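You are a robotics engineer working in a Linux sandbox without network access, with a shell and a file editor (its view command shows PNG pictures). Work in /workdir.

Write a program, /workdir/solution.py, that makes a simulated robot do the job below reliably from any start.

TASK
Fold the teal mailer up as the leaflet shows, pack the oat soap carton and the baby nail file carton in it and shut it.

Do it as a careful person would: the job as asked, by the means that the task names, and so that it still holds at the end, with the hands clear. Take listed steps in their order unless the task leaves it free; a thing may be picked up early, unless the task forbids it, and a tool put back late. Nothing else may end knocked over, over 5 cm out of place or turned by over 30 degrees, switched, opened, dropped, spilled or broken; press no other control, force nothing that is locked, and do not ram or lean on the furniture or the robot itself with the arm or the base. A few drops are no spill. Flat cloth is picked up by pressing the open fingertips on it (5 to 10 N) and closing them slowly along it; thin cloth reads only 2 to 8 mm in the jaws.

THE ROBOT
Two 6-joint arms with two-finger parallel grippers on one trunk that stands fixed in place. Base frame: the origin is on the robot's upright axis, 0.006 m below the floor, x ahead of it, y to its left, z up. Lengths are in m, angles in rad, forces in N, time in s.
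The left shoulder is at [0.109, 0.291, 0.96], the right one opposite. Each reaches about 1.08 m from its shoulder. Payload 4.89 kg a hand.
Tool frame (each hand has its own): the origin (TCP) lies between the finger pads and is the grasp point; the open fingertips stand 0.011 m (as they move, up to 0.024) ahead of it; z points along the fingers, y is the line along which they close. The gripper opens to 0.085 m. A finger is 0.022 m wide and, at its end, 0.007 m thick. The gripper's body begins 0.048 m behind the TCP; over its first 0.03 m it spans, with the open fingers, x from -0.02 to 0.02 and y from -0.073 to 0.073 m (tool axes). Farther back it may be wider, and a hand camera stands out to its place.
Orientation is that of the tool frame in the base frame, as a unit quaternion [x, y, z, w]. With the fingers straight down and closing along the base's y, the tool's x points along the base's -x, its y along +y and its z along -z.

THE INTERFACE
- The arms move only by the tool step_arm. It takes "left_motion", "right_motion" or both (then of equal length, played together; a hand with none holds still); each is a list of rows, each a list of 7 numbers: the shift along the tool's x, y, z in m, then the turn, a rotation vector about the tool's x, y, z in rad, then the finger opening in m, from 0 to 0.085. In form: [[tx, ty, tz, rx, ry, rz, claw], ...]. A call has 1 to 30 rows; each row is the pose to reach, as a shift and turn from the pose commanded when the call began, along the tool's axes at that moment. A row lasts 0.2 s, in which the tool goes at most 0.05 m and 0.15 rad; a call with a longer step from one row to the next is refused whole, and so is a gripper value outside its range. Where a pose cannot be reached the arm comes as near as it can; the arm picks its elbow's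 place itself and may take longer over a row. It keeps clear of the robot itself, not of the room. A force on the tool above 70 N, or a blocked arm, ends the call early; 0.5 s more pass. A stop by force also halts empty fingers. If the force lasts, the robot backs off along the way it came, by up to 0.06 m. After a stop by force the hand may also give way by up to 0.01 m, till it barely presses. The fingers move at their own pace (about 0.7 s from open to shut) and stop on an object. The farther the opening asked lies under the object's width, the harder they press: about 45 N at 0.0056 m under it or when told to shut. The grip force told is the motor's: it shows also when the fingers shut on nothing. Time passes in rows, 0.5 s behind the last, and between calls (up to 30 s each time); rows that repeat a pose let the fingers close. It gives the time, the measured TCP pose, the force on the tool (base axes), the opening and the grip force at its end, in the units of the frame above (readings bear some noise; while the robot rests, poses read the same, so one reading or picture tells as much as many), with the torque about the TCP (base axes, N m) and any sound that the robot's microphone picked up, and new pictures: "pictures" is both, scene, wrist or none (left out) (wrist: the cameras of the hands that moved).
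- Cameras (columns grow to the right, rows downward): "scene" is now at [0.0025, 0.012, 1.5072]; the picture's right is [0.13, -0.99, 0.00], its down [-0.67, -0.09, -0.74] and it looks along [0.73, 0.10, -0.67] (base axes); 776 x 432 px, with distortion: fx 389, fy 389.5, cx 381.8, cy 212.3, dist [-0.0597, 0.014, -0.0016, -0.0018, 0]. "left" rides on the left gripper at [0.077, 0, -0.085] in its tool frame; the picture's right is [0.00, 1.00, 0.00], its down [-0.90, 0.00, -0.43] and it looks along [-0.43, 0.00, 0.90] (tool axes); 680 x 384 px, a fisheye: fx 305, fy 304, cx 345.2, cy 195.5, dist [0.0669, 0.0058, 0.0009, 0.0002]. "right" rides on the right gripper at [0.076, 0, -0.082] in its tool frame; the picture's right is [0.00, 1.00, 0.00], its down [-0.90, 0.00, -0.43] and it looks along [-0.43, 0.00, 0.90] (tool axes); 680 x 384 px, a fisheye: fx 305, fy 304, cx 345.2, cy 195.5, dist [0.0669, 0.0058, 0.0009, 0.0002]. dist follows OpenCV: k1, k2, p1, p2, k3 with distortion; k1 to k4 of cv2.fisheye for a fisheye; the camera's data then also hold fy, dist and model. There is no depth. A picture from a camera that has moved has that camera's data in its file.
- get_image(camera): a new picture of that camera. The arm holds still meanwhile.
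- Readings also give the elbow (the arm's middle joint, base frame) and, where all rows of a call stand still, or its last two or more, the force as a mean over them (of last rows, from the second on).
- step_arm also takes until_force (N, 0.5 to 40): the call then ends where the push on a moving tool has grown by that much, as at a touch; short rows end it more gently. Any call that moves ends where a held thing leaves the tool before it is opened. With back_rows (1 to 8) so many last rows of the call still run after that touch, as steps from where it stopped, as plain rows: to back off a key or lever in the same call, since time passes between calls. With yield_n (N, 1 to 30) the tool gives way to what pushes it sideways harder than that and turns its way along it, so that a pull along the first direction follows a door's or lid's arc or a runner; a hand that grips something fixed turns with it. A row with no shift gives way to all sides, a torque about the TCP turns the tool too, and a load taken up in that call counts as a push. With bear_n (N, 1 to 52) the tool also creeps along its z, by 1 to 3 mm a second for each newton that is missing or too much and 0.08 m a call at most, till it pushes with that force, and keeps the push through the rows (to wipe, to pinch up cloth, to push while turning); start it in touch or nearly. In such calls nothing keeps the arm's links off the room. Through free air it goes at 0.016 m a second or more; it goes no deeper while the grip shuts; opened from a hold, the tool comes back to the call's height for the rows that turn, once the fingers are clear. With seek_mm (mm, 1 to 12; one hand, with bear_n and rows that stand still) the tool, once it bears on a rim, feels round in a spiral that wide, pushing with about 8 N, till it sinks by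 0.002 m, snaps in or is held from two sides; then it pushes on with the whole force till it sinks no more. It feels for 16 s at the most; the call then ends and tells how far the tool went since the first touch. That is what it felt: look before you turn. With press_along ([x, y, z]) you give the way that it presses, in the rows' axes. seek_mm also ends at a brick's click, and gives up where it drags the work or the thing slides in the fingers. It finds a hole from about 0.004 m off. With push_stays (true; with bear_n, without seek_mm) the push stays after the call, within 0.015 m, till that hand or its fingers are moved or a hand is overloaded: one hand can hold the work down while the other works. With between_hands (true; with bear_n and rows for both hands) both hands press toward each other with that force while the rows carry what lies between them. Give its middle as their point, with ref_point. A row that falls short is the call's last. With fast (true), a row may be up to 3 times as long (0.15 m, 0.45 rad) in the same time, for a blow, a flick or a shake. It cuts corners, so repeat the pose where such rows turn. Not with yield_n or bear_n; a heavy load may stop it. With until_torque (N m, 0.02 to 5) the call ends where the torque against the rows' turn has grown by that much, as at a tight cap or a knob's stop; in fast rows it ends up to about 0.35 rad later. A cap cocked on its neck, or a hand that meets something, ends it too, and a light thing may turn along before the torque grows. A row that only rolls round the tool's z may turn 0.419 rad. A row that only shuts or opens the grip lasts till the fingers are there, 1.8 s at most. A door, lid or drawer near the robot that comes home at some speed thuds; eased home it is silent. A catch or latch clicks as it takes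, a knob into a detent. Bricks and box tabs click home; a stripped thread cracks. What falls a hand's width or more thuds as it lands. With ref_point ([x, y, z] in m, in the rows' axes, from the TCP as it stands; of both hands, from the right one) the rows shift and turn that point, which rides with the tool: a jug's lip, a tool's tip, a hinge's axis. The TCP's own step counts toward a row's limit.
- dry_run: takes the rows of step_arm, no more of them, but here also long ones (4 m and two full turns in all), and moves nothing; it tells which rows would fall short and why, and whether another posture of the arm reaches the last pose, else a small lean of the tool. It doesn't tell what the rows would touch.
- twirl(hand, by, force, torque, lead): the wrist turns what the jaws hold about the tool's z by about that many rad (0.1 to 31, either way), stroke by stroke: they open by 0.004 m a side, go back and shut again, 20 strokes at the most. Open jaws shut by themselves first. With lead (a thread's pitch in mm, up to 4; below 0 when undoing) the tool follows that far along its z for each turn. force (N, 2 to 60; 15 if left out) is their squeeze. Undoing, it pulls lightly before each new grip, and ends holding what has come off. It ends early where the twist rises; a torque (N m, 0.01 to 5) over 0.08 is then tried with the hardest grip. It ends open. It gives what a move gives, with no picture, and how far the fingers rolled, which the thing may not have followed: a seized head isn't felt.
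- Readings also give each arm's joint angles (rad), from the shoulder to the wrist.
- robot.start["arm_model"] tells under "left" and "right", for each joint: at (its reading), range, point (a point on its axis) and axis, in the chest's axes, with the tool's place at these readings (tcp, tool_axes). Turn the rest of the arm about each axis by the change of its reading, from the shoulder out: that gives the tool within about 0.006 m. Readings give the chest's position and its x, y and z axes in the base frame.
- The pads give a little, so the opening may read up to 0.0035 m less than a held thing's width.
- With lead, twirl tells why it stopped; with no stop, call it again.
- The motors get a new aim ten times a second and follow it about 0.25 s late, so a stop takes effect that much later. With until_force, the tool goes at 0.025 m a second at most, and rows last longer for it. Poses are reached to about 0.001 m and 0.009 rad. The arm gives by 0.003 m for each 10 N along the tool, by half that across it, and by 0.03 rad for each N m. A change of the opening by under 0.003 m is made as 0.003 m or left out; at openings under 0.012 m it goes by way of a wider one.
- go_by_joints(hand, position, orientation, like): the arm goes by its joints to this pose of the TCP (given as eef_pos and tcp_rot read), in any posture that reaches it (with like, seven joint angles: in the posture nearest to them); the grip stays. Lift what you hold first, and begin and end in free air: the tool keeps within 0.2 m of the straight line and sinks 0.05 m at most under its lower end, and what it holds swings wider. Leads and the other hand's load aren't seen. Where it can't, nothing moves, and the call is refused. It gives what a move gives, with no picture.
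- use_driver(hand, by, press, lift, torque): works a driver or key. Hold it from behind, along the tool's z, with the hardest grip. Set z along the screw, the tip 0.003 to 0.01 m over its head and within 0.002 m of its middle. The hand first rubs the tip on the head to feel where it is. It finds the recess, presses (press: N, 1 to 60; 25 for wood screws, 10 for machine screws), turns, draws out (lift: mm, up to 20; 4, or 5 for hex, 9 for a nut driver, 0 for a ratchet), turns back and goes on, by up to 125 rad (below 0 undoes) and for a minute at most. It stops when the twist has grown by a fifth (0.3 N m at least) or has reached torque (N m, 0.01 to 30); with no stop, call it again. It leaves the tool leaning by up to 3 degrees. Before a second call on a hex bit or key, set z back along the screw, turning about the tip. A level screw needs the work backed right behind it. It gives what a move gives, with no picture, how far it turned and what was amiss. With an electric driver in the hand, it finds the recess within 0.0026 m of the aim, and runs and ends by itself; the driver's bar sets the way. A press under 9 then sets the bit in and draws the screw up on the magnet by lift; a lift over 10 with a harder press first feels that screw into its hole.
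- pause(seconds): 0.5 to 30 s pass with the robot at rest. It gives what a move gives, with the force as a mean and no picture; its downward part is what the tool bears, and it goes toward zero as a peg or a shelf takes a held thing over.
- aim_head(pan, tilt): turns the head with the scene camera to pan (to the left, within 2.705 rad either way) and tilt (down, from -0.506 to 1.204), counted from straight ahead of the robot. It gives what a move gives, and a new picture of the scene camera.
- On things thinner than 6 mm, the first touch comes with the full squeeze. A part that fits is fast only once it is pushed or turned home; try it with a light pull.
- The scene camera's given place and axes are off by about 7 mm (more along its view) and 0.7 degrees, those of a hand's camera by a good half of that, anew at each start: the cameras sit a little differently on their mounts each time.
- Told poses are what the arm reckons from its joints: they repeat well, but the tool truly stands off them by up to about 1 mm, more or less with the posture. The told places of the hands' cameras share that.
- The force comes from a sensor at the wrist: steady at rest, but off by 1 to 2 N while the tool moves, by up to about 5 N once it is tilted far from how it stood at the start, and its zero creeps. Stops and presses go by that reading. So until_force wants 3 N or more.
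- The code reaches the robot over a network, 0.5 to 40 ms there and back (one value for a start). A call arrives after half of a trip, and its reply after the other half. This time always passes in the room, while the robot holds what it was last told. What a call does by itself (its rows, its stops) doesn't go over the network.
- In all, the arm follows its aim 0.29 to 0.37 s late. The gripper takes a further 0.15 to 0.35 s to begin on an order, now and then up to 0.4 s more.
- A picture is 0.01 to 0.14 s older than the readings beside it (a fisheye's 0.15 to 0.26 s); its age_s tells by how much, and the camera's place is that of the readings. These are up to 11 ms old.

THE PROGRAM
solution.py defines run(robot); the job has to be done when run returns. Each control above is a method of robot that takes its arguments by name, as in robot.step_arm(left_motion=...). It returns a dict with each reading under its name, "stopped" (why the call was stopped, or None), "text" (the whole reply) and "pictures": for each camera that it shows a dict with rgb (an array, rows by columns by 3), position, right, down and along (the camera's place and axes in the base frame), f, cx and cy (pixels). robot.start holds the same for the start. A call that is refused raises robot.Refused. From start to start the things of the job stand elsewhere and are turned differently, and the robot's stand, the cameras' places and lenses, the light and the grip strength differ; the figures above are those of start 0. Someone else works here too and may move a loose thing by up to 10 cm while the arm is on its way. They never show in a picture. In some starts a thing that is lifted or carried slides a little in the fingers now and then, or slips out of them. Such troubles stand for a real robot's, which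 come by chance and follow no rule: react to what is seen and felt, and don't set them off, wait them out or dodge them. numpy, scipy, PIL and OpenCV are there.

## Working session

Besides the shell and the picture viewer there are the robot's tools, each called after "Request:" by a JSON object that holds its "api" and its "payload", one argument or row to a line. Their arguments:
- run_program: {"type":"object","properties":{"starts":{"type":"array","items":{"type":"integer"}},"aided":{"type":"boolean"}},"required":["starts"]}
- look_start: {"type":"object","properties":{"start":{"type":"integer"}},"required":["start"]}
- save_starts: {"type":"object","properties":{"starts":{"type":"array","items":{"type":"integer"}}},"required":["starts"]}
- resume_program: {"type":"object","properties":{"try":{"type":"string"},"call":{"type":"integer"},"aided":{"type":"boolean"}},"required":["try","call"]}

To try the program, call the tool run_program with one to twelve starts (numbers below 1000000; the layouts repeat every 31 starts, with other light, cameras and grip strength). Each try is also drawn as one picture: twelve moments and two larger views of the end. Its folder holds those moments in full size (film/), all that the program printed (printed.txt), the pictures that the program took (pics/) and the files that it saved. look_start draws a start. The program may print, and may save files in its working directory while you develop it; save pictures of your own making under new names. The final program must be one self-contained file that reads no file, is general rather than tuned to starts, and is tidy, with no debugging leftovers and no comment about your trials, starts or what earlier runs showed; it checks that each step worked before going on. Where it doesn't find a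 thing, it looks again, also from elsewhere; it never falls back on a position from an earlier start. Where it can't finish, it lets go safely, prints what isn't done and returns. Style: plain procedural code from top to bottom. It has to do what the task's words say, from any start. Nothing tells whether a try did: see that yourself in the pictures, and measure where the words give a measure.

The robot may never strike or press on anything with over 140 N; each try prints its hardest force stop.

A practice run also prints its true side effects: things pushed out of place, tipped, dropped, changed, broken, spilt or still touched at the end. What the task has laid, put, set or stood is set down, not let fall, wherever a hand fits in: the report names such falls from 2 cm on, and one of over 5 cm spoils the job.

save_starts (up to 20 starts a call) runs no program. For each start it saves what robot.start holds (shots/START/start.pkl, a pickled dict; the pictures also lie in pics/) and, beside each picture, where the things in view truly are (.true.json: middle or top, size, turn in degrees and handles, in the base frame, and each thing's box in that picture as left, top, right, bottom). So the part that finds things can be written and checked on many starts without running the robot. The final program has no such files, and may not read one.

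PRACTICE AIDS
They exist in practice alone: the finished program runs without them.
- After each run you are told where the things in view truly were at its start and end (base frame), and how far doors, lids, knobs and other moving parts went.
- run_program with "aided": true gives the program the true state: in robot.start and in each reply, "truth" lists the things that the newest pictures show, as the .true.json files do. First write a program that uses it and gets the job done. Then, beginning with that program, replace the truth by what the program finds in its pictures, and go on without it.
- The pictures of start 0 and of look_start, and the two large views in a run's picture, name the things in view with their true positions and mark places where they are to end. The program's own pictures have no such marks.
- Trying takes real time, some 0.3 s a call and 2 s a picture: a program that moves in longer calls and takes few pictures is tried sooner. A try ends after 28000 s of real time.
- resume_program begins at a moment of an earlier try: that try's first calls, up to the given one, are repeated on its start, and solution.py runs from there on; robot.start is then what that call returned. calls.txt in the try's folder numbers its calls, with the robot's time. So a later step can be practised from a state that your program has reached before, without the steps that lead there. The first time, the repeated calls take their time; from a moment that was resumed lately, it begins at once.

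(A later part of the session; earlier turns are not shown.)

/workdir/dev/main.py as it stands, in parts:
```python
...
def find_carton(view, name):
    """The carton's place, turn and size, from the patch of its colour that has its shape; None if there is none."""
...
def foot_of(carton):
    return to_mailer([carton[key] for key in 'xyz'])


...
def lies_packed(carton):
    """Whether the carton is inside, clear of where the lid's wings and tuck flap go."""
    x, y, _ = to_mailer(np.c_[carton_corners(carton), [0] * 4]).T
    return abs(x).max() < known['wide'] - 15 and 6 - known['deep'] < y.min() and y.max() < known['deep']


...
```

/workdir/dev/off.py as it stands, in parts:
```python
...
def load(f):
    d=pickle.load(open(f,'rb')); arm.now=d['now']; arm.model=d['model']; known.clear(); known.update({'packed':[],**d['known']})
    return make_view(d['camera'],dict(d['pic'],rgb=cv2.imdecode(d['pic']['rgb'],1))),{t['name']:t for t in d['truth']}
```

```bash
cd /workdir && cat src/40_motion.py src/50_place.py
```

```text
# ---------------------------------------------------------------- moving the hands

def pointing(z, x):
    """The tool's orientation with its fingers along z and its camera toward x."""
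    z = unit(z)
    x = unit(x - z * np.dot(x, z))
    return Rotation.from_matrix(np.c_[x, np.cross(z, x), z])


DOWN = pointing(-UP, [0, -1, 0])


def finger_end(gap):
    """How far the finger ends stand ahead of the TCP."""
    return 24 - .935 * (57.2 - np.sqrt(57.2 ** 2 - (gap / 2 - 5.1) ** 2))


def measured(hand):
    return (1000 * np.array(arm.now[f'{hand}_eef_pos']), Rotation.from_quat(arm.now[f'{hand}_tcp_rot']),
            float(np.clip(1000 * arm.now[f'{hand}_finger_gap'], 0, 85)))


def shoulder(hand):
    return 1000 * (np.array(arm.now['chest position']) + arm.model[hand]['point'][0])


def wrist_points(hand, tcp, tool):
    """Where the three joints of the wrist are for this pose of the tool, from the hand inward."""
    along = tool.apply(UP)
    outer = tcp - 242 * along
    x, y, _ = outer - shoulder(hand)
    heading = np.arctan2(y, x) - SIDE[hand] * np.arcsin(min(1, 127 / np.hypot(x, y)))
    across = np.array([-np.sin(heading), np.cos(heading), 0])
    middle = outer - 100 * unit(np.cross(along, across))
    return outer, middle, middle - SIDE[hand] * 127 * across


def spare_reach(hand, target):
    """How much farther the arm could stretch at this pose."""
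    return 817 - np.linalg.norm(wrist_points(hand, *target[:2])[2] - shoulder(hand))


def pose(point, tool, gap=0, at=(0, 0, 0), state=known):
    """The target that puts a spot on the hand (at, from between the finger ends) on a point of the mailer's frame."""
    tool = turn('z', state['yaw']) * tool
    return to_room(point, state) - tool.apply(at + UP * finger_end(gap)), tool, gap


def lean_for_reach(hand, point, tool, axis):
    """The least lean, outward (axis y) or to the front (axis x), with which the hand gets to a point."""
    leans = [turn(axis, angle * (SIDE[hand] if axis == 'y' else 1)) for angle in range(0, 25, 4)]
    return next((lean for lean in leans if spare_reach(hand, pose(point, lean * tool)) > 10), leans[-1])


def shifted(hand, by, gap=None):
    tcp, tool, old_gap = arm.aim[hand]
    return tcp + turn('z', known['yaw']).apply(by), tool, old_gap if gap is None else gap


def where(hand, at=(0, 0, 0)):
    tcp, tool, gap = measured(hand)
    return to_mailer(tcp + tool.apply(at + UP * finger_end(gap)))


def force(hand):
    return turn('z', -known['yaw']).apply(arm.now.get(f'{hand}_mean force', arm.now[f'{hand}_force']))


def between(a, b, share):
    """A target on the way from a to b; the finger ends go straight."""
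    tool = a[1] * Rotation.from_rotvec((a[1].inv() * b[1]).as_rotvec() * share)
    start, end = (target[0] + target[1].apply(24 * UP) for target in (a, b))
    return start + (end - start) * share - tool.apply(24 * UP), tool, b[2]


def rows_through(stops, step):
    """Cuts the way through the stops, each {hand: target}, into rows of at most step."""
    rows, last = [], arm.aim
    for stop in stops:
        count = max(max(np.linalg.norm(target[0] - last[hand][0]) / step, (last[hand][1].inv() * target[1]).magnitude() / .14)
                    for hand, target in stop.items())
        rows += [{hand: between(last[hand], target, share) for hand, target in stop.items()}
                 for share in np.linspace(0, 1, int(count) + 2)[1:]]
        last = stop
    return rows


def move_hands(paths, step=42, wait=0, carrying=False, **options):
    """Takes the hands through their lists of targets, then rests for wait rows. Gives why it stopped, or None."""
    stops = [{hand: path[min(i, len(path) - 1)] for hand, path in paths.items()}
             for i in range(max(map(len, paths.values())) + wait)]
    left_over = []
    while left_over.count(len(stops)) < 2:
        left_over.append(len(stops))
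        stops = rows_through(stops, step)
        motions = {f'{hand}_motion': [] for hand in paths}
        for row in stops[:30]:
            for hand, (tcp, tool, gap) in row.items():
                back = arm.aim[hand][1].inv()
                motions[f'{hand}_motion'].append(
                    np.r_[back.apply(tcp - arm.aim[hand][0]) / 1000, (back * tool).as_rotvec(), gap / 1000].tolist())
        arm.now = arm.robot.step_arm(**motions, **options)
        text, stopped = arm.now['text'], arm.now['stopped']
        arm.heard += ' '.join(re.findall('heard:.*', text))
        row = re.search(r'stopped in row (\d+)', text) or re.search(r'out of reach[^(]*?(\d+) \(', text)
        done = min(int(row[1]) if row else 30, len(stops))
        for hand, target in stops[done - 1].items():
            strayed = stopped or 'bear_n' in options or f'{hand} hand out of reach' in text
            arm.aim[hand] = (*measured(hand)[:2], target[2]) if strayed else target
        # Card that merely springs off a finger is told as a held thing leaving it.
        if stopped and (carrying or 'left the tool' not in text):
            return text
        stops = stops[max(0, done - 2) if stopped else done:]
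        if not stops:
            return None
    return arm.now['text']


def move(hand, *targets, **options):
    stopped = move_hands({hand: targets}, **options)
    if stopped and 'until_force' not in options and not options.get('carrying'):
        raise Trouble(f'the {hand} hand was stopped on its way')
    return stopped


def travel(paths):
    """Moves through free air, lets the hands come to rest and takes up any drift of their aim."""
    for _ in range(2):
        if move_hands(paths, wait=2):
            raise Trouble('a hand was stopped on its way')
        astray = [hand for hand in paths if np.linalg.norm(measured(hand)[0] - paths[hand][-1][0]) > 2.5]
        for hand in paths:
            arm.aim[hand] = (*between(arm.aim[hand], measured(hand), 1 if hand in astray else .4)[:2], arm.aim[hand][2])
        paths = {hand: paths[hand][-1:] for hand in astray}
        if not paths:
            return


def touch_down(paths, push=4):
    if not move_hands(paths, step=5, until_force=push):
        raise Trouble('the fingers felt nothing under them')


def hold_down(hand, spot, tool, gap, push):
    """Presses the mailer's floor on the table with spread finger ends, and keeps pressing."""
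    travel({hand: [pose([*spot, 110], tool, gap), pose([*spot, 18], tool, gap)]})
    touch_down({hand: [pose([*spot, -8], tool, gap)]})
    down = arm.aim[hand][1].inv().apply(-UP).tolist()
    move(hand, arm.aim[hand], wait=7, bear_n=push, push_stays=True, press_along=down)
    if force(hand)[2] < push / 2:
        raise Trouble(f'the {hand} hand does not bear on the mailer')


def rest_pose(hand, aside=200):
    """Beside the mailer, with all of it in the hand camera's view."""
    return pose([SIDE[hand] * aside, -.4 * aside, 180], turn('z', SIDE[hand] * 15) * turn('y', SIDE[hand] * 30) * DOWN, 84)


def lift_off(hand):
    """A hand that has pressed on something aims deeper than it stands; a short lift puts that right."""
    travel({hand: [shifted(hand, UP * (45 - min(25, where(hand)[2])))]})


def withdraw(*hands):
    """Lifts the hands straight off their work and takes them to their rest poses."""
    for hand in hands:
        if where(hand)[2] < 100:
            lift_off(hand)
    travel({hand: [shifted(hand, UP * max(0, 120 - where(hand)[2])), rest_pose(hand)] for hand in hands})


def take_views(*cameras):
    return [make_view(camera, arm.robot.get_image(camera=camera)['pictures'][camera]) for camera in cameras]


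def track(cameras, *hinges):
    """Measures anew where the mailer lies and how its hinges stand; the named ones may have moved far."""
    views = take_views(*cameras)
    steps = dict(dict.fromkeys(hinges, 12), x=4, y=4, yaw=2)
    search(views, steps, 2)
    if not covers(views):
        views += take_views(*{'scene', LEFT, RIGHT}.difference(cameras))
        guesses = [dict(x=known['x'] + x, y=known['y'] + y, yaw=known['yaw'] + yaw)
                   for x in range(-105, 106, 35) for y in range(-105, 106, 35) for yaw in (-25, 0, 25)]
        known.update(max(guesses, key=lambda guess: score(views, **guess)))
        search(views, dict(steps, x=16, y=16, yaw=8), 4)
        if not covers(views):
            raise Trouble('the mailer does not look as it should')
    bent = {hinge: 15 if hinge in hinges else 6 for hinge in HINGES if known[hinge] or hinge in hinges}
    return refine(views, dict(bent, x=10, y=10, yaw=5))


# ---------------------------------------------------------------- laying the blank ready

def begin(robot):
    arm.robot, arm.now, arm.model = robot, robot.start, robot.start['arm_model']
    arm.aim = {hand: measured(hand) for hand in (LEFT, RIGHT)}
    known.clear()
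    known.update(dict.fromkeys(HINGES, 0.), wide=93.3, deep=56.5, high=63., packed=[])


def survey():
    """With the arms out of the way, finds the blank, the table's near edge and the tray."""
    height = max(arm.robot.start[f'{hand}_eef_pos'][2] for hand in (LEFT, RIGHT)) * 1000
    travel({hand: [(np.array([450, -s * 560, height]), turn('z', -90) * DOWN, 84)] for s, hand in HAND.items()})
    pan, tilt = arm.now['head pan, tilt']
    for more_pan, more_tilt in ((0, 0), (-.3, .1), (.3, .1), (-.7, 0), (.7, 0), (0, -.2)):
        if more_pan or more_tilt:
            arm.robot.aim_head(pan=pan + more_pan, tilt=min(1.2, tilt + more_tilt))
        view, = take_views('scene')
        if find_blank(view):
            known['edge'] = find_table_edge(view)
            known['tray'] = find_tray(view, known['edge']) if known['edge'] else None
            if known['tray'] is not None:
                return view
    raise Trouble('the flat mailer, the table edge and the tray were not all found')


def tray_clearance(outline, state):
    return -max(cv2.pointPolygonTest(known['tray'], point[:2].tolist(), True) for point in to_room(outline, state))


def along_edge(sideways, inward, skew=0):
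    """A place for the mailer: so far to the left of where it is, so far in from the table's edge, and square to it."""
    point, way = known['edge']
    here = np.array([known['x'], known['y']])
    x, y = here + way * (inward - (here - point) @ way) + sideways * np.array([-way[1], way[0]])
    return dict(x=x, y=y, z=known['z'], yaw=np.degrees(np.arctan2(way[1], way[0])) - 90 + skew)


def best_place(outline, work, inwards):
    """The nearest place, clear of the tray, where the hands reach these (hand, point, tool) of the work to come."""
    places = []
    for sideways in range(-220, 201, 10):
        for inward in inwards:
            for skew in (-8, -4, 0, 4, 8):
                place = along_edge(sideways, inward, skew)
                spare = min(spare_reach(hand, pose(point, tool, state=place)) for hand, point, tool in work)
                places.append((min(spare, 90) - abs(sideways) / 10 - abs(skew) + inward / 5, place))
    for _, place in sorted(places, key=lambda entry: -entry[0]):
        if tray_clearance(outline, place) > 15:
            return place
    raise Trouble('there is no room for the mailer beside the tray')


def places_between(*stops):
    places = []
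    for a, b in zip(stops, stops[1:]):
        count = int(max(np.hypot(b['x'] - a['x'], b['y'] - a['y']) / 12, abs(b['yaw'] - a['yaw']) / 4))
        places += [{key: a[key] + (b[key] - a[key]) * share for key in ('x', 'y', 'z', 'yaw')}
                   for share in np.linspace(0, 1, count + 2)[1:]]
    return places


def measure_blank(scene, views):
    """Fits the blank's place and size, and how the cameras sit, to all these views. Tells whether they agree."""
    search(views[:2], dict(x=8, y=8, z=8, yaw=2))
    spreads = dict(x=30, y=30, z=30, yaw=5)
    for camera in (LEFT, RIGHT, 'scene'):
        spreads.update(zip(mount_keys(camera), (8, 8, 20, .8, .8, .8) if camera == 'scene' else (4, 4, 6, .5, .5, .5)))
    refine(views + [scene], spreads, (20, 14, 9, 5))
    if refine(views + [scene], dict(spreads, **dict.fromkeys(('wide', 'deep', 'high'), len(views) / 4)), (5, 3, 3)) < .7:
        return False
    known['edge'] = find_table_edge(scene) or known['edge']
    tray = find_tray(scene, known['edge'])
    known['tray'] = known['tray'] if tray is None else tray
    return covers([scene])


def slide_blank(scene):
    """Cages the blank between two fingers, set in opposite inside corners of it, and slides it to its best place."""
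    w, d, h = known['wide'], known['deep'], known['high']
    outline = [[*point, 0] for panel in pattern(known).values() for point in panel[3]]
    outline += [[w + 2 * h + 30, y, 0] for y in (-25, 0, 25)]
    work = [(LEFT, [-w, 2 * d + h + 10, 30], turn('y', -8) * DOWN), (LEFT, [-45, 18, 100], DOWN), (RIGHT, [w, 0, 100], DOWN)]
    end = max((-1, 1), key=lambda end: min(
        spare_reach(hand, pose([s * (w + 60), s * end * (d + 15), 0], DOWN)) for s, hand in HAND.items()))

    tools = {s: turn('y', s * 8) * DOWN for s in HAND}
    tools = {s: lean_for_reach(HAND[s], [s * (w + 30), s * end * (d + 25), 40], tools[s], 'y') * tools[s] for s in HAND}

    def corner(s, clear, z, place=known):
        return pose([s * (w + 50 + clear), s * end * (d + 13 + clear), z], tools[s], 44, (0, -s * 22, 0), place)

    travel({hand: [pose([s * (w + 70), s * end * 40 - 40, 140], turn('y', s * 22) * DOWN, 84)] for s, hand in HAND.items()})
    if not measure_blank(scene, take_views(LEFT, RIGHT)):
        return None
    goal = best_place(outline, work, [d + 38])
    ways = [places_between(known, goal)]
    for sideways in (0, 40, 80, 120):
        stop = along_edge(sideways, d + 45)
        ways.append(places_between(known, dict(stop, yaw=known['yaw']), dict(stop, yaw=goal['yaw']), goal))
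    way = max(ways, key=lambda way: min(12, *(tray_clearance(outline, place) for place in way[len(way) // 8:])))
    travel({hand: [corner(s, 12, 20)] for s, hand in HAND.items()})
    touch_down({hand: [corner(s, 12, -20)] for s, hand in HAND.items()})
    table = min(where(hand, (0, -s * 22, 0))[2] for s, hand in HAND.items()) - .3
    travel({hand: [corner(s, 0, table)] + [corner(s, 0, table, place) for place in way + [goal] * 2]
            + [corner(s, 8, table + 3, goal), corner(s, 8, 120, goal)] for s, hand in HAND.items()})
    return goal


def lay_blank_ready():
    """Brings the blank to where both arms reach it, with its front wall standing out over the table's edge."""
    scene = survey()
    for _ in range(4):
        goal = slide_blank(scene)
        scene = survey()
        if not goal or np.hypot(goal['x'] - known['x'], goal['y'] - known['y']) > 25:
            continue
        views = []
        for (x, y, z), heading, lean in (
                ((130, -20, 190), 0, 8), ((170, 30, 160), 90, 12), ((170, -40, 110), 45, 15), ((200, -80, 180), 15, 30)):
            travel({hand: [pose([s * x, y, z], turn('y', s * lean) * turn('z', s * heading) * DOWN, 84)]
                    for s, hand in HAND.items()})
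            views += take_views(LEFT, RIGHT)
        if measure_blank(scene, views) and abs(goal['yaw'] - known['yaw']) < 5:
            point, way = known['edge']
            if abs(([known['x'], known['y']] - point) @ way - known['deep'] - 38) < 9:
                return
    raise Trouble('the blank did not slide to where it can be folded')
```

```bash
cd /workdir && cat src/60_fold.py
```

```text
# ---------------------------------------------------------------- folding the walls

def hold_floor(hand):
    """Holds the floor down from this hand's side, clear of the other side's wall."""
    s = SIDE[hand]
    hold_down(hand, [s * 40, 0], turn('y', s * 17) * pointing(-UP, [s, 0, 0]), 30, 38)


def pad_under(s, hinge, a, r, lean, gap=44):
    """The outer pad's end under a flap on this side, which stands at the angle a, r from a point on its hinge."""
    point = np.add(hinge, [r * cosd(a) + 1.5 * sind(a), 0, 1.5 + r * sind(a) - 1.5 * cosd(a)]) * [s, 1, 1]
    return pose(point, turn('y', s * lean) * DOWN, gap, (0, -s * gap / 2, 0))


def get_under_flap(s, hinge, length, name):
    """Lifts a flat flap by the pad's friction on its cut edge until its crease keeps it ajar, then slips the pad under it."""
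    hand = HAND[s]
    for push in (11, 14, 17, 20, None):
        if known[name] > 9:
            break
        if not push:
            raise Trouble(f'the {name} flap could not be lifted')
        tcp, tool, gap = pad_under(s, hinge, 0, length + 8, 8)
        travel({hand: [(tcp + z * UP, tool, gap) for z in (40, 9)]})
        touch_down({hand: [(tcp - 10 * UP, tool, gap)]})
        pivot, idle, r = hinge + where(hand, (0, -s * gap / 2, 0)) * UP, force(hand), length - 3.5
        for angles in ((0,), (0,), (0, .7, 1.4, 2.2, 3, 4.5, 6.5, 9), (12, 15, 18, 21), (25, 29, 33), (39, 45, 51)):
            move(hand, *[pad_under(s, pivot, a, r - a / 20, 8 + a / 4) for a in angles], step=42 if any(angles) else 3)
            felt = (force(hand) - idle) @ [s * cosd(angles[-1]), 0, sind(angles[-1])]
            r -= np.clip((push - felt) / 3, -3, 3.5)
            if felt < 2 and any(angles):
                break
        move(hand, *[arm.aim[hand]] * 10, pad_under(s, pivot, angles[-1], length + 15, 20))
        travel({hand: [pad_under(s, pivot, 35, length + 45, 30)]})
        known[name] = 18 if felt >= 2 else 1
        track([hand, 'scene'], name)
    travel({hand: [pad_under(s, hinge, 30, length + 40, 45), pad_under(s, hinge, 3, length + 15, 45)]})
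    move(hand, pad_under(s, hinge, 4, length - 14, 45), step=12)


def fold_back_wall():
    """Swings the lid, and the back wall with it, over by the left wing, so far that the wall's crease stays."""
    w, d, h = known['wide'], known['deep'], known['high']
    peak, tilt, wing = 136, 72, 60

    def carry(wall, lid, gap=0, depth=22):
        spot = [11.6 - w - depth * cosd(wing), 66.5, depth * sind(wing)]
        point = [0, d, 1.5] + turn('x', wall).apply([0, h, 0]) + turn('x', lid).apply(spot)
        return pose(point, turn('x', lid) * turn('y', wing - 90) * DOWN, gap)

    hold_down(RIGHT, [45, -30], turn('z', 35) * turn('x', 30) * DOWN, 60, 45)
    track([LEFT, 'scene'])
    hinge = [w - 11.6, d + h + 66.5, 0]
    get_under_flap(-1, hinge, 54.8, 'left wing')
    move(LEFT, *[pad_under(-1, hinge, a, r, 45) for a, r in ((20, 39), (35, 35), (45, 22))],
         *[pad_under(-1, hinge, wing, 22, 90 - wing, gap) for gap in (44, 36, 28, 20, 12)], carry(0, 0), step=12, wait=4)
    if not 1 < measured(LEFT)[2] < 6:
        raise Trouble('the left wing could not be pinched')
    move(LEFT, *[carry(a, tilt * sind(a * 90 / peak)) for a in np.linspace(0, peak, 21)], wait=20)
    move(LEFT, *[carry(*angles) for angles in np.linspace((peak, tilt), (80, 55), 9)], *[carry(80, 55, 50, 26)] * 2)
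    travel({LEFT: [carry(80, 55, 50, 85), rest_pose(LEFT)]})
    withdraw(RIGHT)
    known.update({'back': 66, 'lid': -25, 'left wing': 30})
    track(CAMERAS, 'back', 'lid', 'left wing')


def fold_front_wall():
    """Pushes the front wall up and over, from under the table's edge, while the left hand holds the floor."""
    d, h = known['deep'], known['high']

    def under(a, r):
        point = [65, -d - r * cosd(a) - 1.5 * sind(a), 1.5 + r * sind(a) - 1.5 * cosd(a)]
        return pose(point, turn('x', 45) * DOWN, 0, (-11, 0, 0))

    travel({RIGHT: [under(35, h + 70), under(-8, h + 30), under(-14, h - 4)]})
    move(RIGHT, under(0, h - 6), under(12, h - 10), *[under(a, h - 15) for a in np.linspace(24, 134, 16)], wait=20)
    travel({RIGHT: [under(a, h - 13) for a in range(120, 50, -15)] + [under(50, h + 50), rest_pose(RIGHT)]})
    known['front'] = 74
    track(CAMERAS, 'front')


def fold_ear(s, wall):
    """Bends an ear of the front or back wall far inward, so that it springs back to about square."""
    hand, end, tool = HAND[s], 1 if wall == 'back' else -1, turn('y', s * 45) * DOWN
    w, d, raised = known['wide'], known['deep'], turn('x', end * known[wall])

    def against(a, clear=0):
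        normal = raised.apply([s * sind(a), 0, -cosd(a)])
        point = [s * (w - 3.3), end * d, 1.5] + raised.apply([s * 40 * cosd(a), end * 32, 40 * sind(a)])
        spot = np.clip(3 * tool.inv().apply(normal), -1, 1) * [-11, -7, 0]
        return pose(point + (1.5 + clear) * normal, tool, 0, spot)

    tcp, *rest = against(0, 10)
    travel({hand: [(tcp + turn('z', known['yaw']).apply(by), *rest) for by in ([s * 40, 0, 60], [s * 40, 0, 10], [0, 0, 0])]})
    move(hand, *[against(a) for a in np.linspace(0, 145, 16)], wait=20)
    travel({hand: [against(a) for a in np.linspace(145, 70, 6)] + [pose([s * (w + 70), 0, 75], tool, 60)]})
    known[f'{hand} {wall} ear'] = 82
    track(CAMERAS, wall, f'{hand} {wall} ear')


def fold_until(hinge, least, fold, *arguments):
    for _ in range(3):
        fold(*arguments)
        if known[hinge] > least:
            return
    raise Trouble(f'the {hinge} crease did not stay folded')


def fold_walls_and_ears():
    fold_until('back', 40, fold_back_wall)
    hold_down(LEFT, [-45, 18], DOWN, 40, 38)
    track([RIGHT, 'scene'])
    fold_until('front', 45, fold_front_wall)
    for wall in ('front', 'back'):
        fold_until(f'right {wall} ear', 60, fold_ear, 1, wall)
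    withdraw(LEFT, RIGHT)
    hold_floor(RIGHT)
    track([LEFT, 'scene'])
    for wall in ('front', 'back'):
        fold_until(f'left {wall} ear', 60, fold_ear, -1, wall)


def raise_side(s):
    """Creases the outer side wall by standing it up together with the flap that hangs on it."""
    hand, w, h = HAND[s], known['wide'], known['high']
    get_under_flap(s, [w + h + 3.7, 0, 0], h + 1.5, f'{hand} inner')
    stages = np.linspace((6, h + 52, 45), (92, h + 40, 10), 12)
    move(hand, *[pad_under(s, [w, 0, 0], *stage) for stage in stages], wait=12)
    travel({hand: [pad_under(s, [w, 0, 0], *stage) for stage in (
        (75, h + 44, 15), (55, h + 48, 25), (55, h + 105, 25), (40, h + 110, 25))]})
    known.update({f'{hand} outer': 36, f'{hand} inner': 20})
    track([hand, 'scene'], f'{hand} outer', f'{hand} inner')


def square_walls():
    """Presses on the right ears and draws them together, which stands the front and back wall upright."""
    tool, x, h, push = pointing(-UP, [1, 0, 0]), known['wide'] + 2.2, known['high'], 11
    tool = lean_for_reach(RIGHT, [x, 0, h + 30], tool, 'y') * tool

    def ridge(gap):
        return np.sqrt((h + 3) ** 2 - (52 - gap / 2) ** 2)

    lift_off(RIGHT)
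    travel({RIGHT: [shifted(RIGHT, 45 * UP), pose([x, 0, h + 30], tool, 84), pose([x, 0, h + 13], tool, 84)]})
    idle = force(RIGHT)
    touch_down({RIGHT: [pose([x, 0, h - 12], tool, 84)]})
    y, z = 0, where(RIGHT)[2] - push / 3.3 - ridge(84)
    for gap in range(78, 29, -6):
        move(RIGHT, shifted(RIGHT, 0 * UP, gap), pose([x, y, z + ridge(gap)], tool, gap), wait=2)
        felt = force(RIGHT) - idle
        y, z = y + np.clip(felt[1] / 8, -1, 1), z + np.clip((felt[2] - push) / 5, -1.5, 1.5)


def roll_side(s):
    """Rolls the inner wall over the ears with one finger while the other backs the outer wall. Tells if it went down."""
    hand, w, h = HAND[s], known['wide'], known['high']

    def on_inner(outer, inner, r):
        return np.array([w + (h + 6.5) * cosd(outer) + r * cosd(inner) + 1.5 * sind(inner),
                         1.5 + (h + 6.5) * sind(outer) + r * sind(inner) - 1.5 * cosd(inner)])

    def upper(spot, lean, gap):
        return pose([s * spot[0], 0, spot[1]], turn('y', s * lean) * DOWN, gap, (0, s * gap / 2, 0))

    def fork(inner, r, below):
        across = on_inner(90, inner, r) - [w + 2.7, h - below]
        return upper(on_inner(90, inner, r), np.degrees(np.arctan2(across[1], -across[0])), np.hypot(*across))

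    travel({hand: [upper(on_inner(8, a, r), 46, 14) for a, r in ((45, 115), (20, 85), (24, 48))]})
    idle = force(hand)[2]
    move(hand, *[upper(on_inner(a, a + 28, 48), 54, min(60, 1.5 * a)) for a in range(16, 89, 8)], step=15)
    for stage in ((135, 46, 7), (150, 44, 13), (165, 42, 20), (180, 40, 21), (190, 39, 22), (200, 39, 23),
                  (210, 38, 25), (220, 38, 27), (230, 38, 29), (240, 38, 30), (250, 38, 30)):
        move(hand, fork(*stage), step=5, wait=1)
        if force(hand)[2] - idle > 14:
            return False
    return True


def seat_side(s):
    """With the double wall between its pads, the hand presses the ridge down with its palm until the tabs click."""
    hand, x, tool = HAND[s], s * (known['wide'] - 3.5), turn('x', 38) * DOWN
    z = known['high'] - 51
    arm.heard = ''
    move(hand, pose([x - s * .8, 36, z + 16], tool, 15), *[pose([x, 36, z + 16], tool, 8.5)] * 4, step=10)
    move(hand, pose([x, 36, z], tool, 8.5), step=3)
    while z > -35 and force(hand)[2] < 52 and arm.heard.count('click') < 2:
        z -= 4
        move(hand, pose([x, 36, z], tool, 8.5))
    move(hand, pose([x, 36, z - 2], tool, 8.5), wait=3)
    move(hand, *[pose([x, 36, known['high'] - 41], tool, 8.5)] * 2)
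    return 'click' in arm.heard


def fold_side(s):
    hand, other = HAND[s], HAND[-s]
    fold_until(f'{hand} outer', 18, raise_side, s)
    if s < 0:
        square_walls()
    if not roll_side(s):
        raise Trouble(f'the {hand} inner wall jammed')
    tool = lean_for_reach(hand, [s * known['wide'], 0, 32], DOWN, 'x') * DOWN
    move(hand, pose([s * (known['wide'] - 3.5), 0, 32], tool, 9), wait=4)
    if s < 0:
        lift_off(other)
        hold_floor(other)
    move(hand, pose([s * (known['wide'] - 4.3), 0, 32], tool, 15), wait=2)
    if not seat_side(s):
        raise Trouble(f'the {hand} tabs did not click')
    move(hand, *[shifted(hand, 0 * UP, 30)] * 3, shifted(hand, [0, -36, 70], 30))
    withdraw(LEFT, RIGHT)
    known.update({f'{hand} {part}': 90 for part in ('outer', 'top', 'inner', 'front ear', 'back ear')}, front=88, back=88)
    track(CAMERAS, 'lid', 'left wing')


def fold_sides():
    fold_side(-1)
    hold_floor(LEFT)
    track([RIGHT, 'scene'])
    fold_side(1)
```

```bash
cd /workdir && cat src/70_pack.py src/80_lid.py
```

```text
# ---------------------------------------------------------------- packing the cartons

def foot_of(carton):
    return to_mailer([carton[key] for key in 'xyz'])


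def laid_at(carton, point):
    """The same carton with its foot on a point of the mailer's frame and its length along Y."""
    return dict(carton, yaw=known['yaw'], **dict(zip('xyz', to_room(point))))


def berth(name, carton, s):
    """The carton's place on this side of the mailer's floor, a finger's thickness from the other one."""
    return np.array([s * (54 + carton['wide'] / 2 - USUAL_SIZE[name]['wide']), 2, CARD])


def on_carton(carton, lean, gap, back=0):
    """The fingers either side of the carton, or so far short of it; near a side wall they lean away from that."""
    x, y, _ = foot_of(carton)
    roll = -np.sign(x) * np.clip(1.1 * (abs(x) + carton['wide'] / 2 - 48), 0, 25) * (abs(x) < 85 and abs(y) < 55)
    point = [0, 8 * sind(lean), 3 + 11 * sind(lean) + carton['wide'] / 2 * sind(abs(roll))]
    return *pose(point, turn('y', roll) * turn('x', lean) * DOWN, carton['wide'], (0, 0, back), carton)[:2], gap


def lies_packed(carton):
    """Whether the carton is inside, clear of where the lid's wings and tuck flap go."""
    x, y, _ = to_mailer(np.c_[carton_corners(carton), [0] * 4]).T
    return abs(x).max() < known['wide'] - 15 and 6 - known['deep'] < y.min() and y.max() < known['deep']


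def toward_shoulder(hand, point):
    """The heading with which a hand at this point has its camera toward its shoulder."""
    x, y, _ = to_mailer(shoulder(hand)) - point
    return np.degrees(np.arctan2(x, -y))


def look_inside(hand):
    tool = lean_for_reach(hand, [0, 20, 125], DOWN, 'y') * DOWN
    travel({hand: [shifted(hand, UP * max(0, 110 - where(hand)[2])), pose([0, 20, 10], tool, 84, (0, 0, 115))]})
    return take_views(hand)[0]


def look_for(name):
    """Looks for a carton on the tray, between the tray and the mailer, in the mailer, and last from the head."""
    tray = to_mailer([*known['tray'].mean(0), known['z']])
    for point, back in ((tray, 170), (np.array([210, 40, 0]), 170), (tray + [50, 50, 0], 260)):
        tool = turn('z', toward_shoulder(RIGHT, point)) * turn('x', 25) * DOWN
        travel({RIGHT: [pose(point, tool, 84, (0, 0, back))]})
        carton = find_carton(*take_views(RIGHT), name)
        if carton and foot_of(carton)[0] > known['wide']:
            return carton
    withdraw(RIGHT)
    carton = find_carton(look_inside(LEFT), name)
    withdraw(LEFT)
    travel({RIGHT: [rest_pose(RIGHT, 430)]})
    carton = carton or find_carton(*take_views('scene'), name)
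    if not carton:
        raise Trouble(f'the {name} was not found')
    return carton


def lid_clearance(hand, target):
    rims = np.concatenate([np.linspace(a, b, 5) @ axes.T[:2] + origin for axes, origin, outline in folded(known)
                           for a, b in zip(outline, np.roll(outline, 1, 0))])
    balls = arm_balls(hand, target)[:34]
    return (np.linalg.norm(rims[rims[:, 2] > known['z'] + 75, None] - balls[:, :3], axis=2) - balls[:, 3]).min()


def choose_grasp(name, carton, s):
    """The hand, the carton turned to its better end, and the lean for both taking it and setting it down; or None."""
    grasps = []
    for hand in (RIGHT, LEFT):
        for more in (0, 180):
            heading = (carton['yaw'] + more - known['yaw'] + 180) % 360 - 180
            turned = dict(carton, yaw=known['yaw'] + heading)
            for lean in range(0, 31, 6):
                targets = [on_carton(dict(place, z=place['z'] + up), lean, 70) for place, up in (
                    (turned, 0), (turned, 40), (laid_at(carton, berth(name, carton, s)), 75))]
                if abs(heading) < 125 and min(spare_reach(hand, target) for target in targets) > 8:
                    tight = max(0, -min(lid_clearance(hand, target) for target in targets[:2]))
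                    grasps.append((lean + abs(heading) / 6 + 15 * (hand == LEFT) + 2 * tight, tight, hand, turned, lean))
    return next((grasp[2:] for grasp in sorted(grasps, key=lambda grasp: grasp[0]) if grasp[1] < 20), None)


def behind_carton(carton, drawn, back=0):
    """The right hand's fingers, leaning toward its shoulder, against the top edge of the carton's far side."""
    toward = known['yaw'] + toward_shoulder(RIGHT, foot_of(carton))
    skew = (toward - carton['yaw']) % 180 - 90
    half, skew = (carton['wide'] / 2, skew) if abs(skew) < 60 else (carton['long'] / 2, skew - 90 * np.sign(skew))
    tool = turn('x', 40) * turn('y', skew / 2.4) * DOWN
    return pose([0, half + 20 - drawn, 14], tool, 22, (0, 0, back), dict(carton, yaw=toward - skew))


def draw_nearer(name, carton):
    """Slides a carton that is too far off to be grasped toward the robot."""
    travel({RIGHT: [(*behind_carton(carton, 30, 130)[:2], 84)]})
    carton = find_carton(*take_views(RIGHT), name)
    if carton:
        travel({RIGHT: [behind_carton(carton, -6, 60), behind_carton(carton, -6, 30)]})
        move(RIGHT, behind_carton(carton, -6), behind_carton(carton, 85), until_force=6)
        travel({RIGHT: [shifted(RIGHT, 40 * UP)]})


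def reach_round(hand, name, carton, lean):
    """Brings the open fingers down either side of the carton, looking on the way. Gives the carton as last seen."""
    for back, tolerance in ((130, 60), (55, 12), (0, 6)):
        target = on_carton(carton, lean, carton['wide'] + 22, back)
        if back:
            travel({hand: [target]})
        elif move(hand, target, until_force=5, wait=2):
            return None
        seen = find_carton(*take_views(hand), name)
        if not seen or np.linalg.norm(foot_of(seen) - foot_of(carton)) > tolerance:
            return None
        carton = dict(seen, yaw=carton['yaw'] + (seen['yaw'] - carton['yaw'] + 90) % 180 - 90)
    return carton


def grip_lightly(hand, carton, lean):
    """Jaws sent well under a carton's width crush it, so each stroke ends just a hair tighter. Gives the opening."""
    gap = carton['wide'] + 3.5
    while gap > carton['wide'] - 3:
        move(hand, *[on_carton(carton, lean, gap + 7)] * 2, on_carton(carton, lean, gap), wait=3)
        squeeze = arm.now[f'{hand}_finger_force']
        if squeeze > 1.8:
            return gap
        gap -= .15 if squeeze > .5 else .35
    return None


def slid_by(hand, name, carton):
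    """How far the held carton is from where it should be, or None if it has left the fingers."""
    view, = take_views(hand)
    seen = dict(carton)
    contrast = fit_carton(view, carton_tint(view, name), seen, dict(x=4, y=4, z=4))
    slide = foot_of(seen) - foot_of(carton)
    return slide if contrast > .02 and slide[2] > -carton['high'] else None


def carry_in(hand, name, carton, lean, gap, s):
    """Carries the carton low over the table, lifts it over the wall and sets it down. Tells whether it got there."""
    goal, over = berth(name, carton, s), known['high'] + 12
    stops = [dict(carton, z=carton['z'] + 33), laid_at(carton, [200, 0, 36])] if abs(foot_of(carton)[0]) > 85 else []
    if stops:
        if move(hand, *[on_carton(stop, lean, gap) for stop in stops], step=25, wait=2, carrying=True):
            return False
        track([HAND[-SIDE[hand]], 'scene'])
        slide = slid_by(hand, name, stops[-1])
        if slide is None and arm.now[f'{hand}_finger_force'] < .7:
            return False
        goal[1] -= 0 if slide is None else np.clip(slide[1], -12, 12)
        stops = [laid_at(carton, point) for point in ([145, 0, over], [*goal[:2], over], [*goal[:2], over - 5])]
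        if move(hand, *[on_carton(stop, lean, gap) for stop in stops], step=25, carrying=True):
            return False
    move(hand, *[on_carton(laid_at(carton, goal + z * UP), lean, gap) for z in (3, -1.5)], until_force=4, carrying=True)
    if where(hand)[2] < 30:
        return True
    stops = [laid_at(carton, point) for point in ([*goal[:2], over], [180, 0, over], [180, 0, 0])]
    move(hand, *[on_carton(stop, lean, gap) for stop in stops], step=15, carrying=True)
    return False


def pack_carton(name, s):
    for _ in range(8):
        carton = look_for(name)
        if lies_packed(carton):
            return
        grasp = choose_grasp(name, carton, s)
        if not grasp:
            draw_nearer(name, carton)
            continue
        hand, carton, lean = grasp
        if hand == LEFT:
            travel({RIGHT: [rest_pose(RIGHT, 430)]})
        carton = reach_round(hand, name, carton, lean)
        gap = carton and grip_lightly(hand, carton, lean)
        arrived = gap and carry_in(hand, name, carton, lean, gap, s)
        if carton:
            tcp, tool, gap = shifted(hand, 0 * UP, carton['wide'] + 9)
            travel({hand: [(tcp, tool, gap)] * 3 + [(tcp + tool.apply(-30 * UP), tool, gap)]})
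        carton = arrived and find_carton(look_inside(hand), name)
        withdraw(hand)
        if carton and lies_packed(carton):
            return
    raise Trouble(f'the {name} could not be packed')


def pack_cartons():
    """Packs the carton that is easier to reach first, on the side of the floor that is farther from the tray."""
    far = {name: np.linalg.norm(foot_of(look_for(name)) - to_mailer(shoulder(RIGHT))) for name in (SOAP, FILES)}
    for name, s in zip(sorted(far, key=far.get), (-1, 1)):
        known['packed'].append(s)
        pack_carton(name, s)
    withdraw(LEFT, RIGHT)


# ---------------------------------------------------------------- shutting the lid

def lid_opening():
    return 180 - known['back'] - known['lid']


def on_lid(opening, point):
    """A point of the lid's own frame (y from its hinge along it, z to its inner side), with the lid so far open."""
    return [0, known['deep'] + 1, known['high'] + 1.5] + turn('x', 180 - opening).apply(point)


def on_wing(s, opening, wing, slant, gap=0, back=0):
    """The pads on both faces of a wing; the fingers come from its outer edge, at this slant to its hinge."""
    bent, out = turn('y', -s * wing), np.array([s * sind(slant), cosd(slant), 0])
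    point = [s * (known['wide'] - 11.6), 0, 0] + bent.apply([s * 30, 62, 0] + back * out)
    return pose(on_lid(opening, point), turn('x', 180 - opening) * bent * pointing(-out, [s, 0, 0]), gap)


def pinch_wing(s, slant):
    hand = HAND[s]
    for _ in range(3):
        travel({hand: [on_wing(s, lid_opening(), known[f'{hand} wing'], slant, 56, 75)]})
        track([hand, 'scene'], f'{hand} wing')
        stance = s, lid_opening(), known[f'{hand} wing'], slant
        move(hand, on_wing(*stance, 56, 60), *[on_wing(*stance, gap) for gap in (56, 40, 24, 12, 0)], step=20, wait=3)
        if 1 < measured(hand)[2] < 6:
            return
        travel({hand: [on_wing(*stance, 56)] * 2})
    raise Trouble(f'the {hand} wing could not be pinched')


def fold_tuck_flap(opening):
    """Bends the tuck flap well past square with the left hand's shut fingers."""
    tool = turn('y', -15) * DOWN

    def against(a, clear=0):
        point = [50, 2 * known['deep'] - 3.1, 0] + turn('x', a).apply([0, 42, -1.5 - clear])
        return pose(on_lid(opening, point), tool, 0, (11 * np.clip(3 * cosd(a + 90 - opening), -1, 1), 7, 0))

    travel({LEFT: [pose([-120, 60, 270], tool), pose([45, 90, 260], tool), against(0, 12)]})
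    move(LEFT, *[against(a) for a in np.linspace(0, 125, 15)], wait=18)
    travel({LEFT: [against(a) for a in np.linspace(125, 60, 6)] + [against(60, 30), pose([-150, 60, 250], tool, 56)]})
    known.update({'lid': 180 - opening - known['back'], 'tuck': 70, 'right wing': 94})
    track([LEFT, 'scene'], 'tuck')


def fold_lid_flaps():
    """Folds the tuck flap and both wings, and lowers the lid by its wings until they are inside the side walls."""
    track(CAMERAS, 'lid', 'left wing', 'right wing')
    pinch_wing(1, 72)
    move(RIGHT, *[on_wing(1, *angles, 72) for angles in np.linspace((lid_opening(), known['right wing']), (88, 94), 12)])
    fold_until('tuck', 55, fold_tuck_flap, 88)
    move(RIGHT, *[on_wing(1, opening, 94, 72) for opening in np.linspace(88, 105, 4)])
    known['lid'] -= 17
    pinch_wing(-1, 38)
    move(LEFT, *[on_wing(-1, 105, wing, 38) for wing in np.linspace(known['left wing'], 94, 10)])
    move(RIGHT, *[on_wing(1, 105, 94, 72, 14)] * 2, on_wing(1, 105, 94, 38, 14), on_wing(1, 105, 94, 38), wait=3)
    if move_hands({hand: [on_wing(s, opening, 94, 38) for opening in np.linspace(105, 54, 14)] for s, hand in HAND.items()}):
        raise Trouble('the wings did not go into the mailer')


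def push_lid_home():
    """The left hand takes the lid's front edge in the fork of its fingers, steers the tuck flap in and presses the lid."""
    length = 2 * known['deep'] - 3.1

    def on_top(opening, lean, gap, back=0):
        tool = turn('x', lean) * turn('y', -20) * pointing(-UP, [-1, 0, 0])
        return pose(on_lid(opening, [-20, length - 32, -1.5]), tool, gap, (11, gap / 2, back))

    def fork(opening, tuck, back=0):
        _, y, z = turn('x', 180 - opening).apply([0, 32, 1.5] + turn('x', tuck).apply([0, 36, -1.5]))
        return on_top(opening, np.degrees(np.arctan2(-z, -y)), np.hypot(y, z), back)

    def let_wing_go(s):
        return [on_wing(s, 54, 94, 38, 20)] * 2 + [on_wing(s, 54, 94, 38, 20, 70), rest_pose(HAND[s])]

    travel({LEFT: let_wing_go(-1) + [fork(54, known['tuck'], 60), fork(54, known['tuck'], 25)]})
    move(LEFT, fork(54, known['tuck']), step=8)
    travel({RIGHT: let_wing_go(1)})
    for stage in ((52, 80), (49, 92), (44, 105), (37, 118), (29, 118), (22, 116)):
        move(LEFT, fork(*stage), step=5, wait=1)
    move(LEFT, *[on_top(*stage) for stage in ((22, 30, 44), (21, 20, 50), (19, 10, 56), (15, 0, 60), (10, -6, 60))], step=8)
    for opening in (4, 0, -3, -6, -9):
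        move(LEFT, on_top(opening, -6, 60), step=4, wait=1)
    move(LEFT, arm.aim[LEFT], wait=20)
    withdraw(LEFT)
    known.update({'lid': 178 - known['back'], 'tuck': 90, 'left wing': 90, 'right wing': 90})
    track(CAMERAS, 'lid')
```

```bash
cd /workdir && cat dev/off.py && cat lg.py && ls runs | tail -5
```

```text
import sys,json,pickle,os,time; sys.path.insert(0,'/workdir/dev')
import numpy as np, cv2, main as m
from main import *
np.set_printoptions(precision=1,suppress=True,linewidth=200)
ALL=sorted(map(int,os.listdir('/workdir/shots')))
def shot(s):
    st=pickle.load(open(f'/workdir/shots/{s}/start.pkl','rb')); T={}
    for c in ('scene','left','right'): T.update({t['name']:t for t in json.load(open(f'/workdir/shots/{s}/pics/000_{c}.true.json'))['things']})
    arm.now=st; arm.model=st['arm_model']; known.clear(); known.update(dict.fromkeys(HINGES,0.),wide=93.3,deep=56.5,high=63.,packed=[])
    return st,T
def truth(T):
    t=T['teal mailer']; return dict(x=t['centre'][0]*1000,y=t['centre'][1]*1000,z=(t['centre'][2]+sum(t['foot_top_z']))*1000/3-1.5,yaw=t['yaw'])
def tile(tiles,n,f='/workdir/a.png'):
    tiles=list(tiles)
    while len(tiles)%n: tiles.append(tiles[0]*0)
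    cv2.imwrite(f,np.vstack([np.hstack(tiles[i:i+n]) for i in range(0,len(tiles),n)])[:,:,::-1])
import glob
def load(f):
    d=pickle.load(open(f,'rb')); arm.now=d['now']; arm.model=d['model']; known.clear(); known.update({'packed':[],**d['known']})
    return make_view(d['camera'],dict(d['pic'],rgb=cv2.imdecode(d['pic']['rgb'],1))),{t['name']:t for t in d['truth']}
import sys,re,glob
# lg.py RUNGLOB [from-stage] : short log (keeps first and last line of a run of calls from the same source line); -s = stages, tracks and trouble only
short='-s' in sys.argv; A=[a for a in sys.argv[1:] if a!='-s']
for f in sorted(glob.glob(f'/workdir/runs/{A[0]}*/log.txt')):
    L=open(f).read().split('\n'); print('#',f.split('/')[-2])
    if len(A)>1: L=L[next((i for i,l in enumerate(L) if re.match('(== )?'+A[1]+r'\b',l)),len(L)):]
    if len(A)>2: L=L[:next((i for i,l in enumerate(L) if re.match('(== )?'+A[2]+r'\b',l)),len(L))]
    k=[(re.findall(r'^\d+ (\w+:\d+)',l) or [i])[0] for i,l in enumerate(L)]; out=[]
    for i,l in enumerate(L):
        if short:
            if re.match(r'\d+ \w+:\d+|\d+ see',l) and not re.search('reach|crack|thud|blocked',l) or re.fullmatch(r'\d+ TRACK [\d.]+ M\[[^]]*\] ?',l) or l.startswith('FIND') and 'None' not in l: continue
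        elif 0<i<len(L)-1 and k[i-1]==k[i]==k[i+1] and not re.search('STOP|heard',l): continue
        out.append(re.sub(r'(\d)\.(?=[] ])',r'\1',l)[:200])
    print('\n'.join(out[:110]))
046_start2
046_start24
046_start9
047_start30
048_start30
```

```bash
cd /workdir && cat > t6.py <<'E'
from dev.off import *
v,T=load('runs/048_start30/v260.pkl')
print(known['packed'], find_carton(v,FILES))
v['balls']=v['balls'][:-2*len(known['packed'])]
c=find_carton(v,FILES); print(c, c and foot_of(c), c and lies_packed(c))
E
python t6.py
```

```text
[-1] None
{'wide': np.float64(47.0), 'long': np.float64(86.75), 'high': 18, 'x': np.float64(671.600341796875), 'y': np.float64(385.52606201171875), 'z': np.float64(735.6619010598511), 'yaw': np.float64(95.34255313873291)} [-31.1   2.4   3. ] True
```

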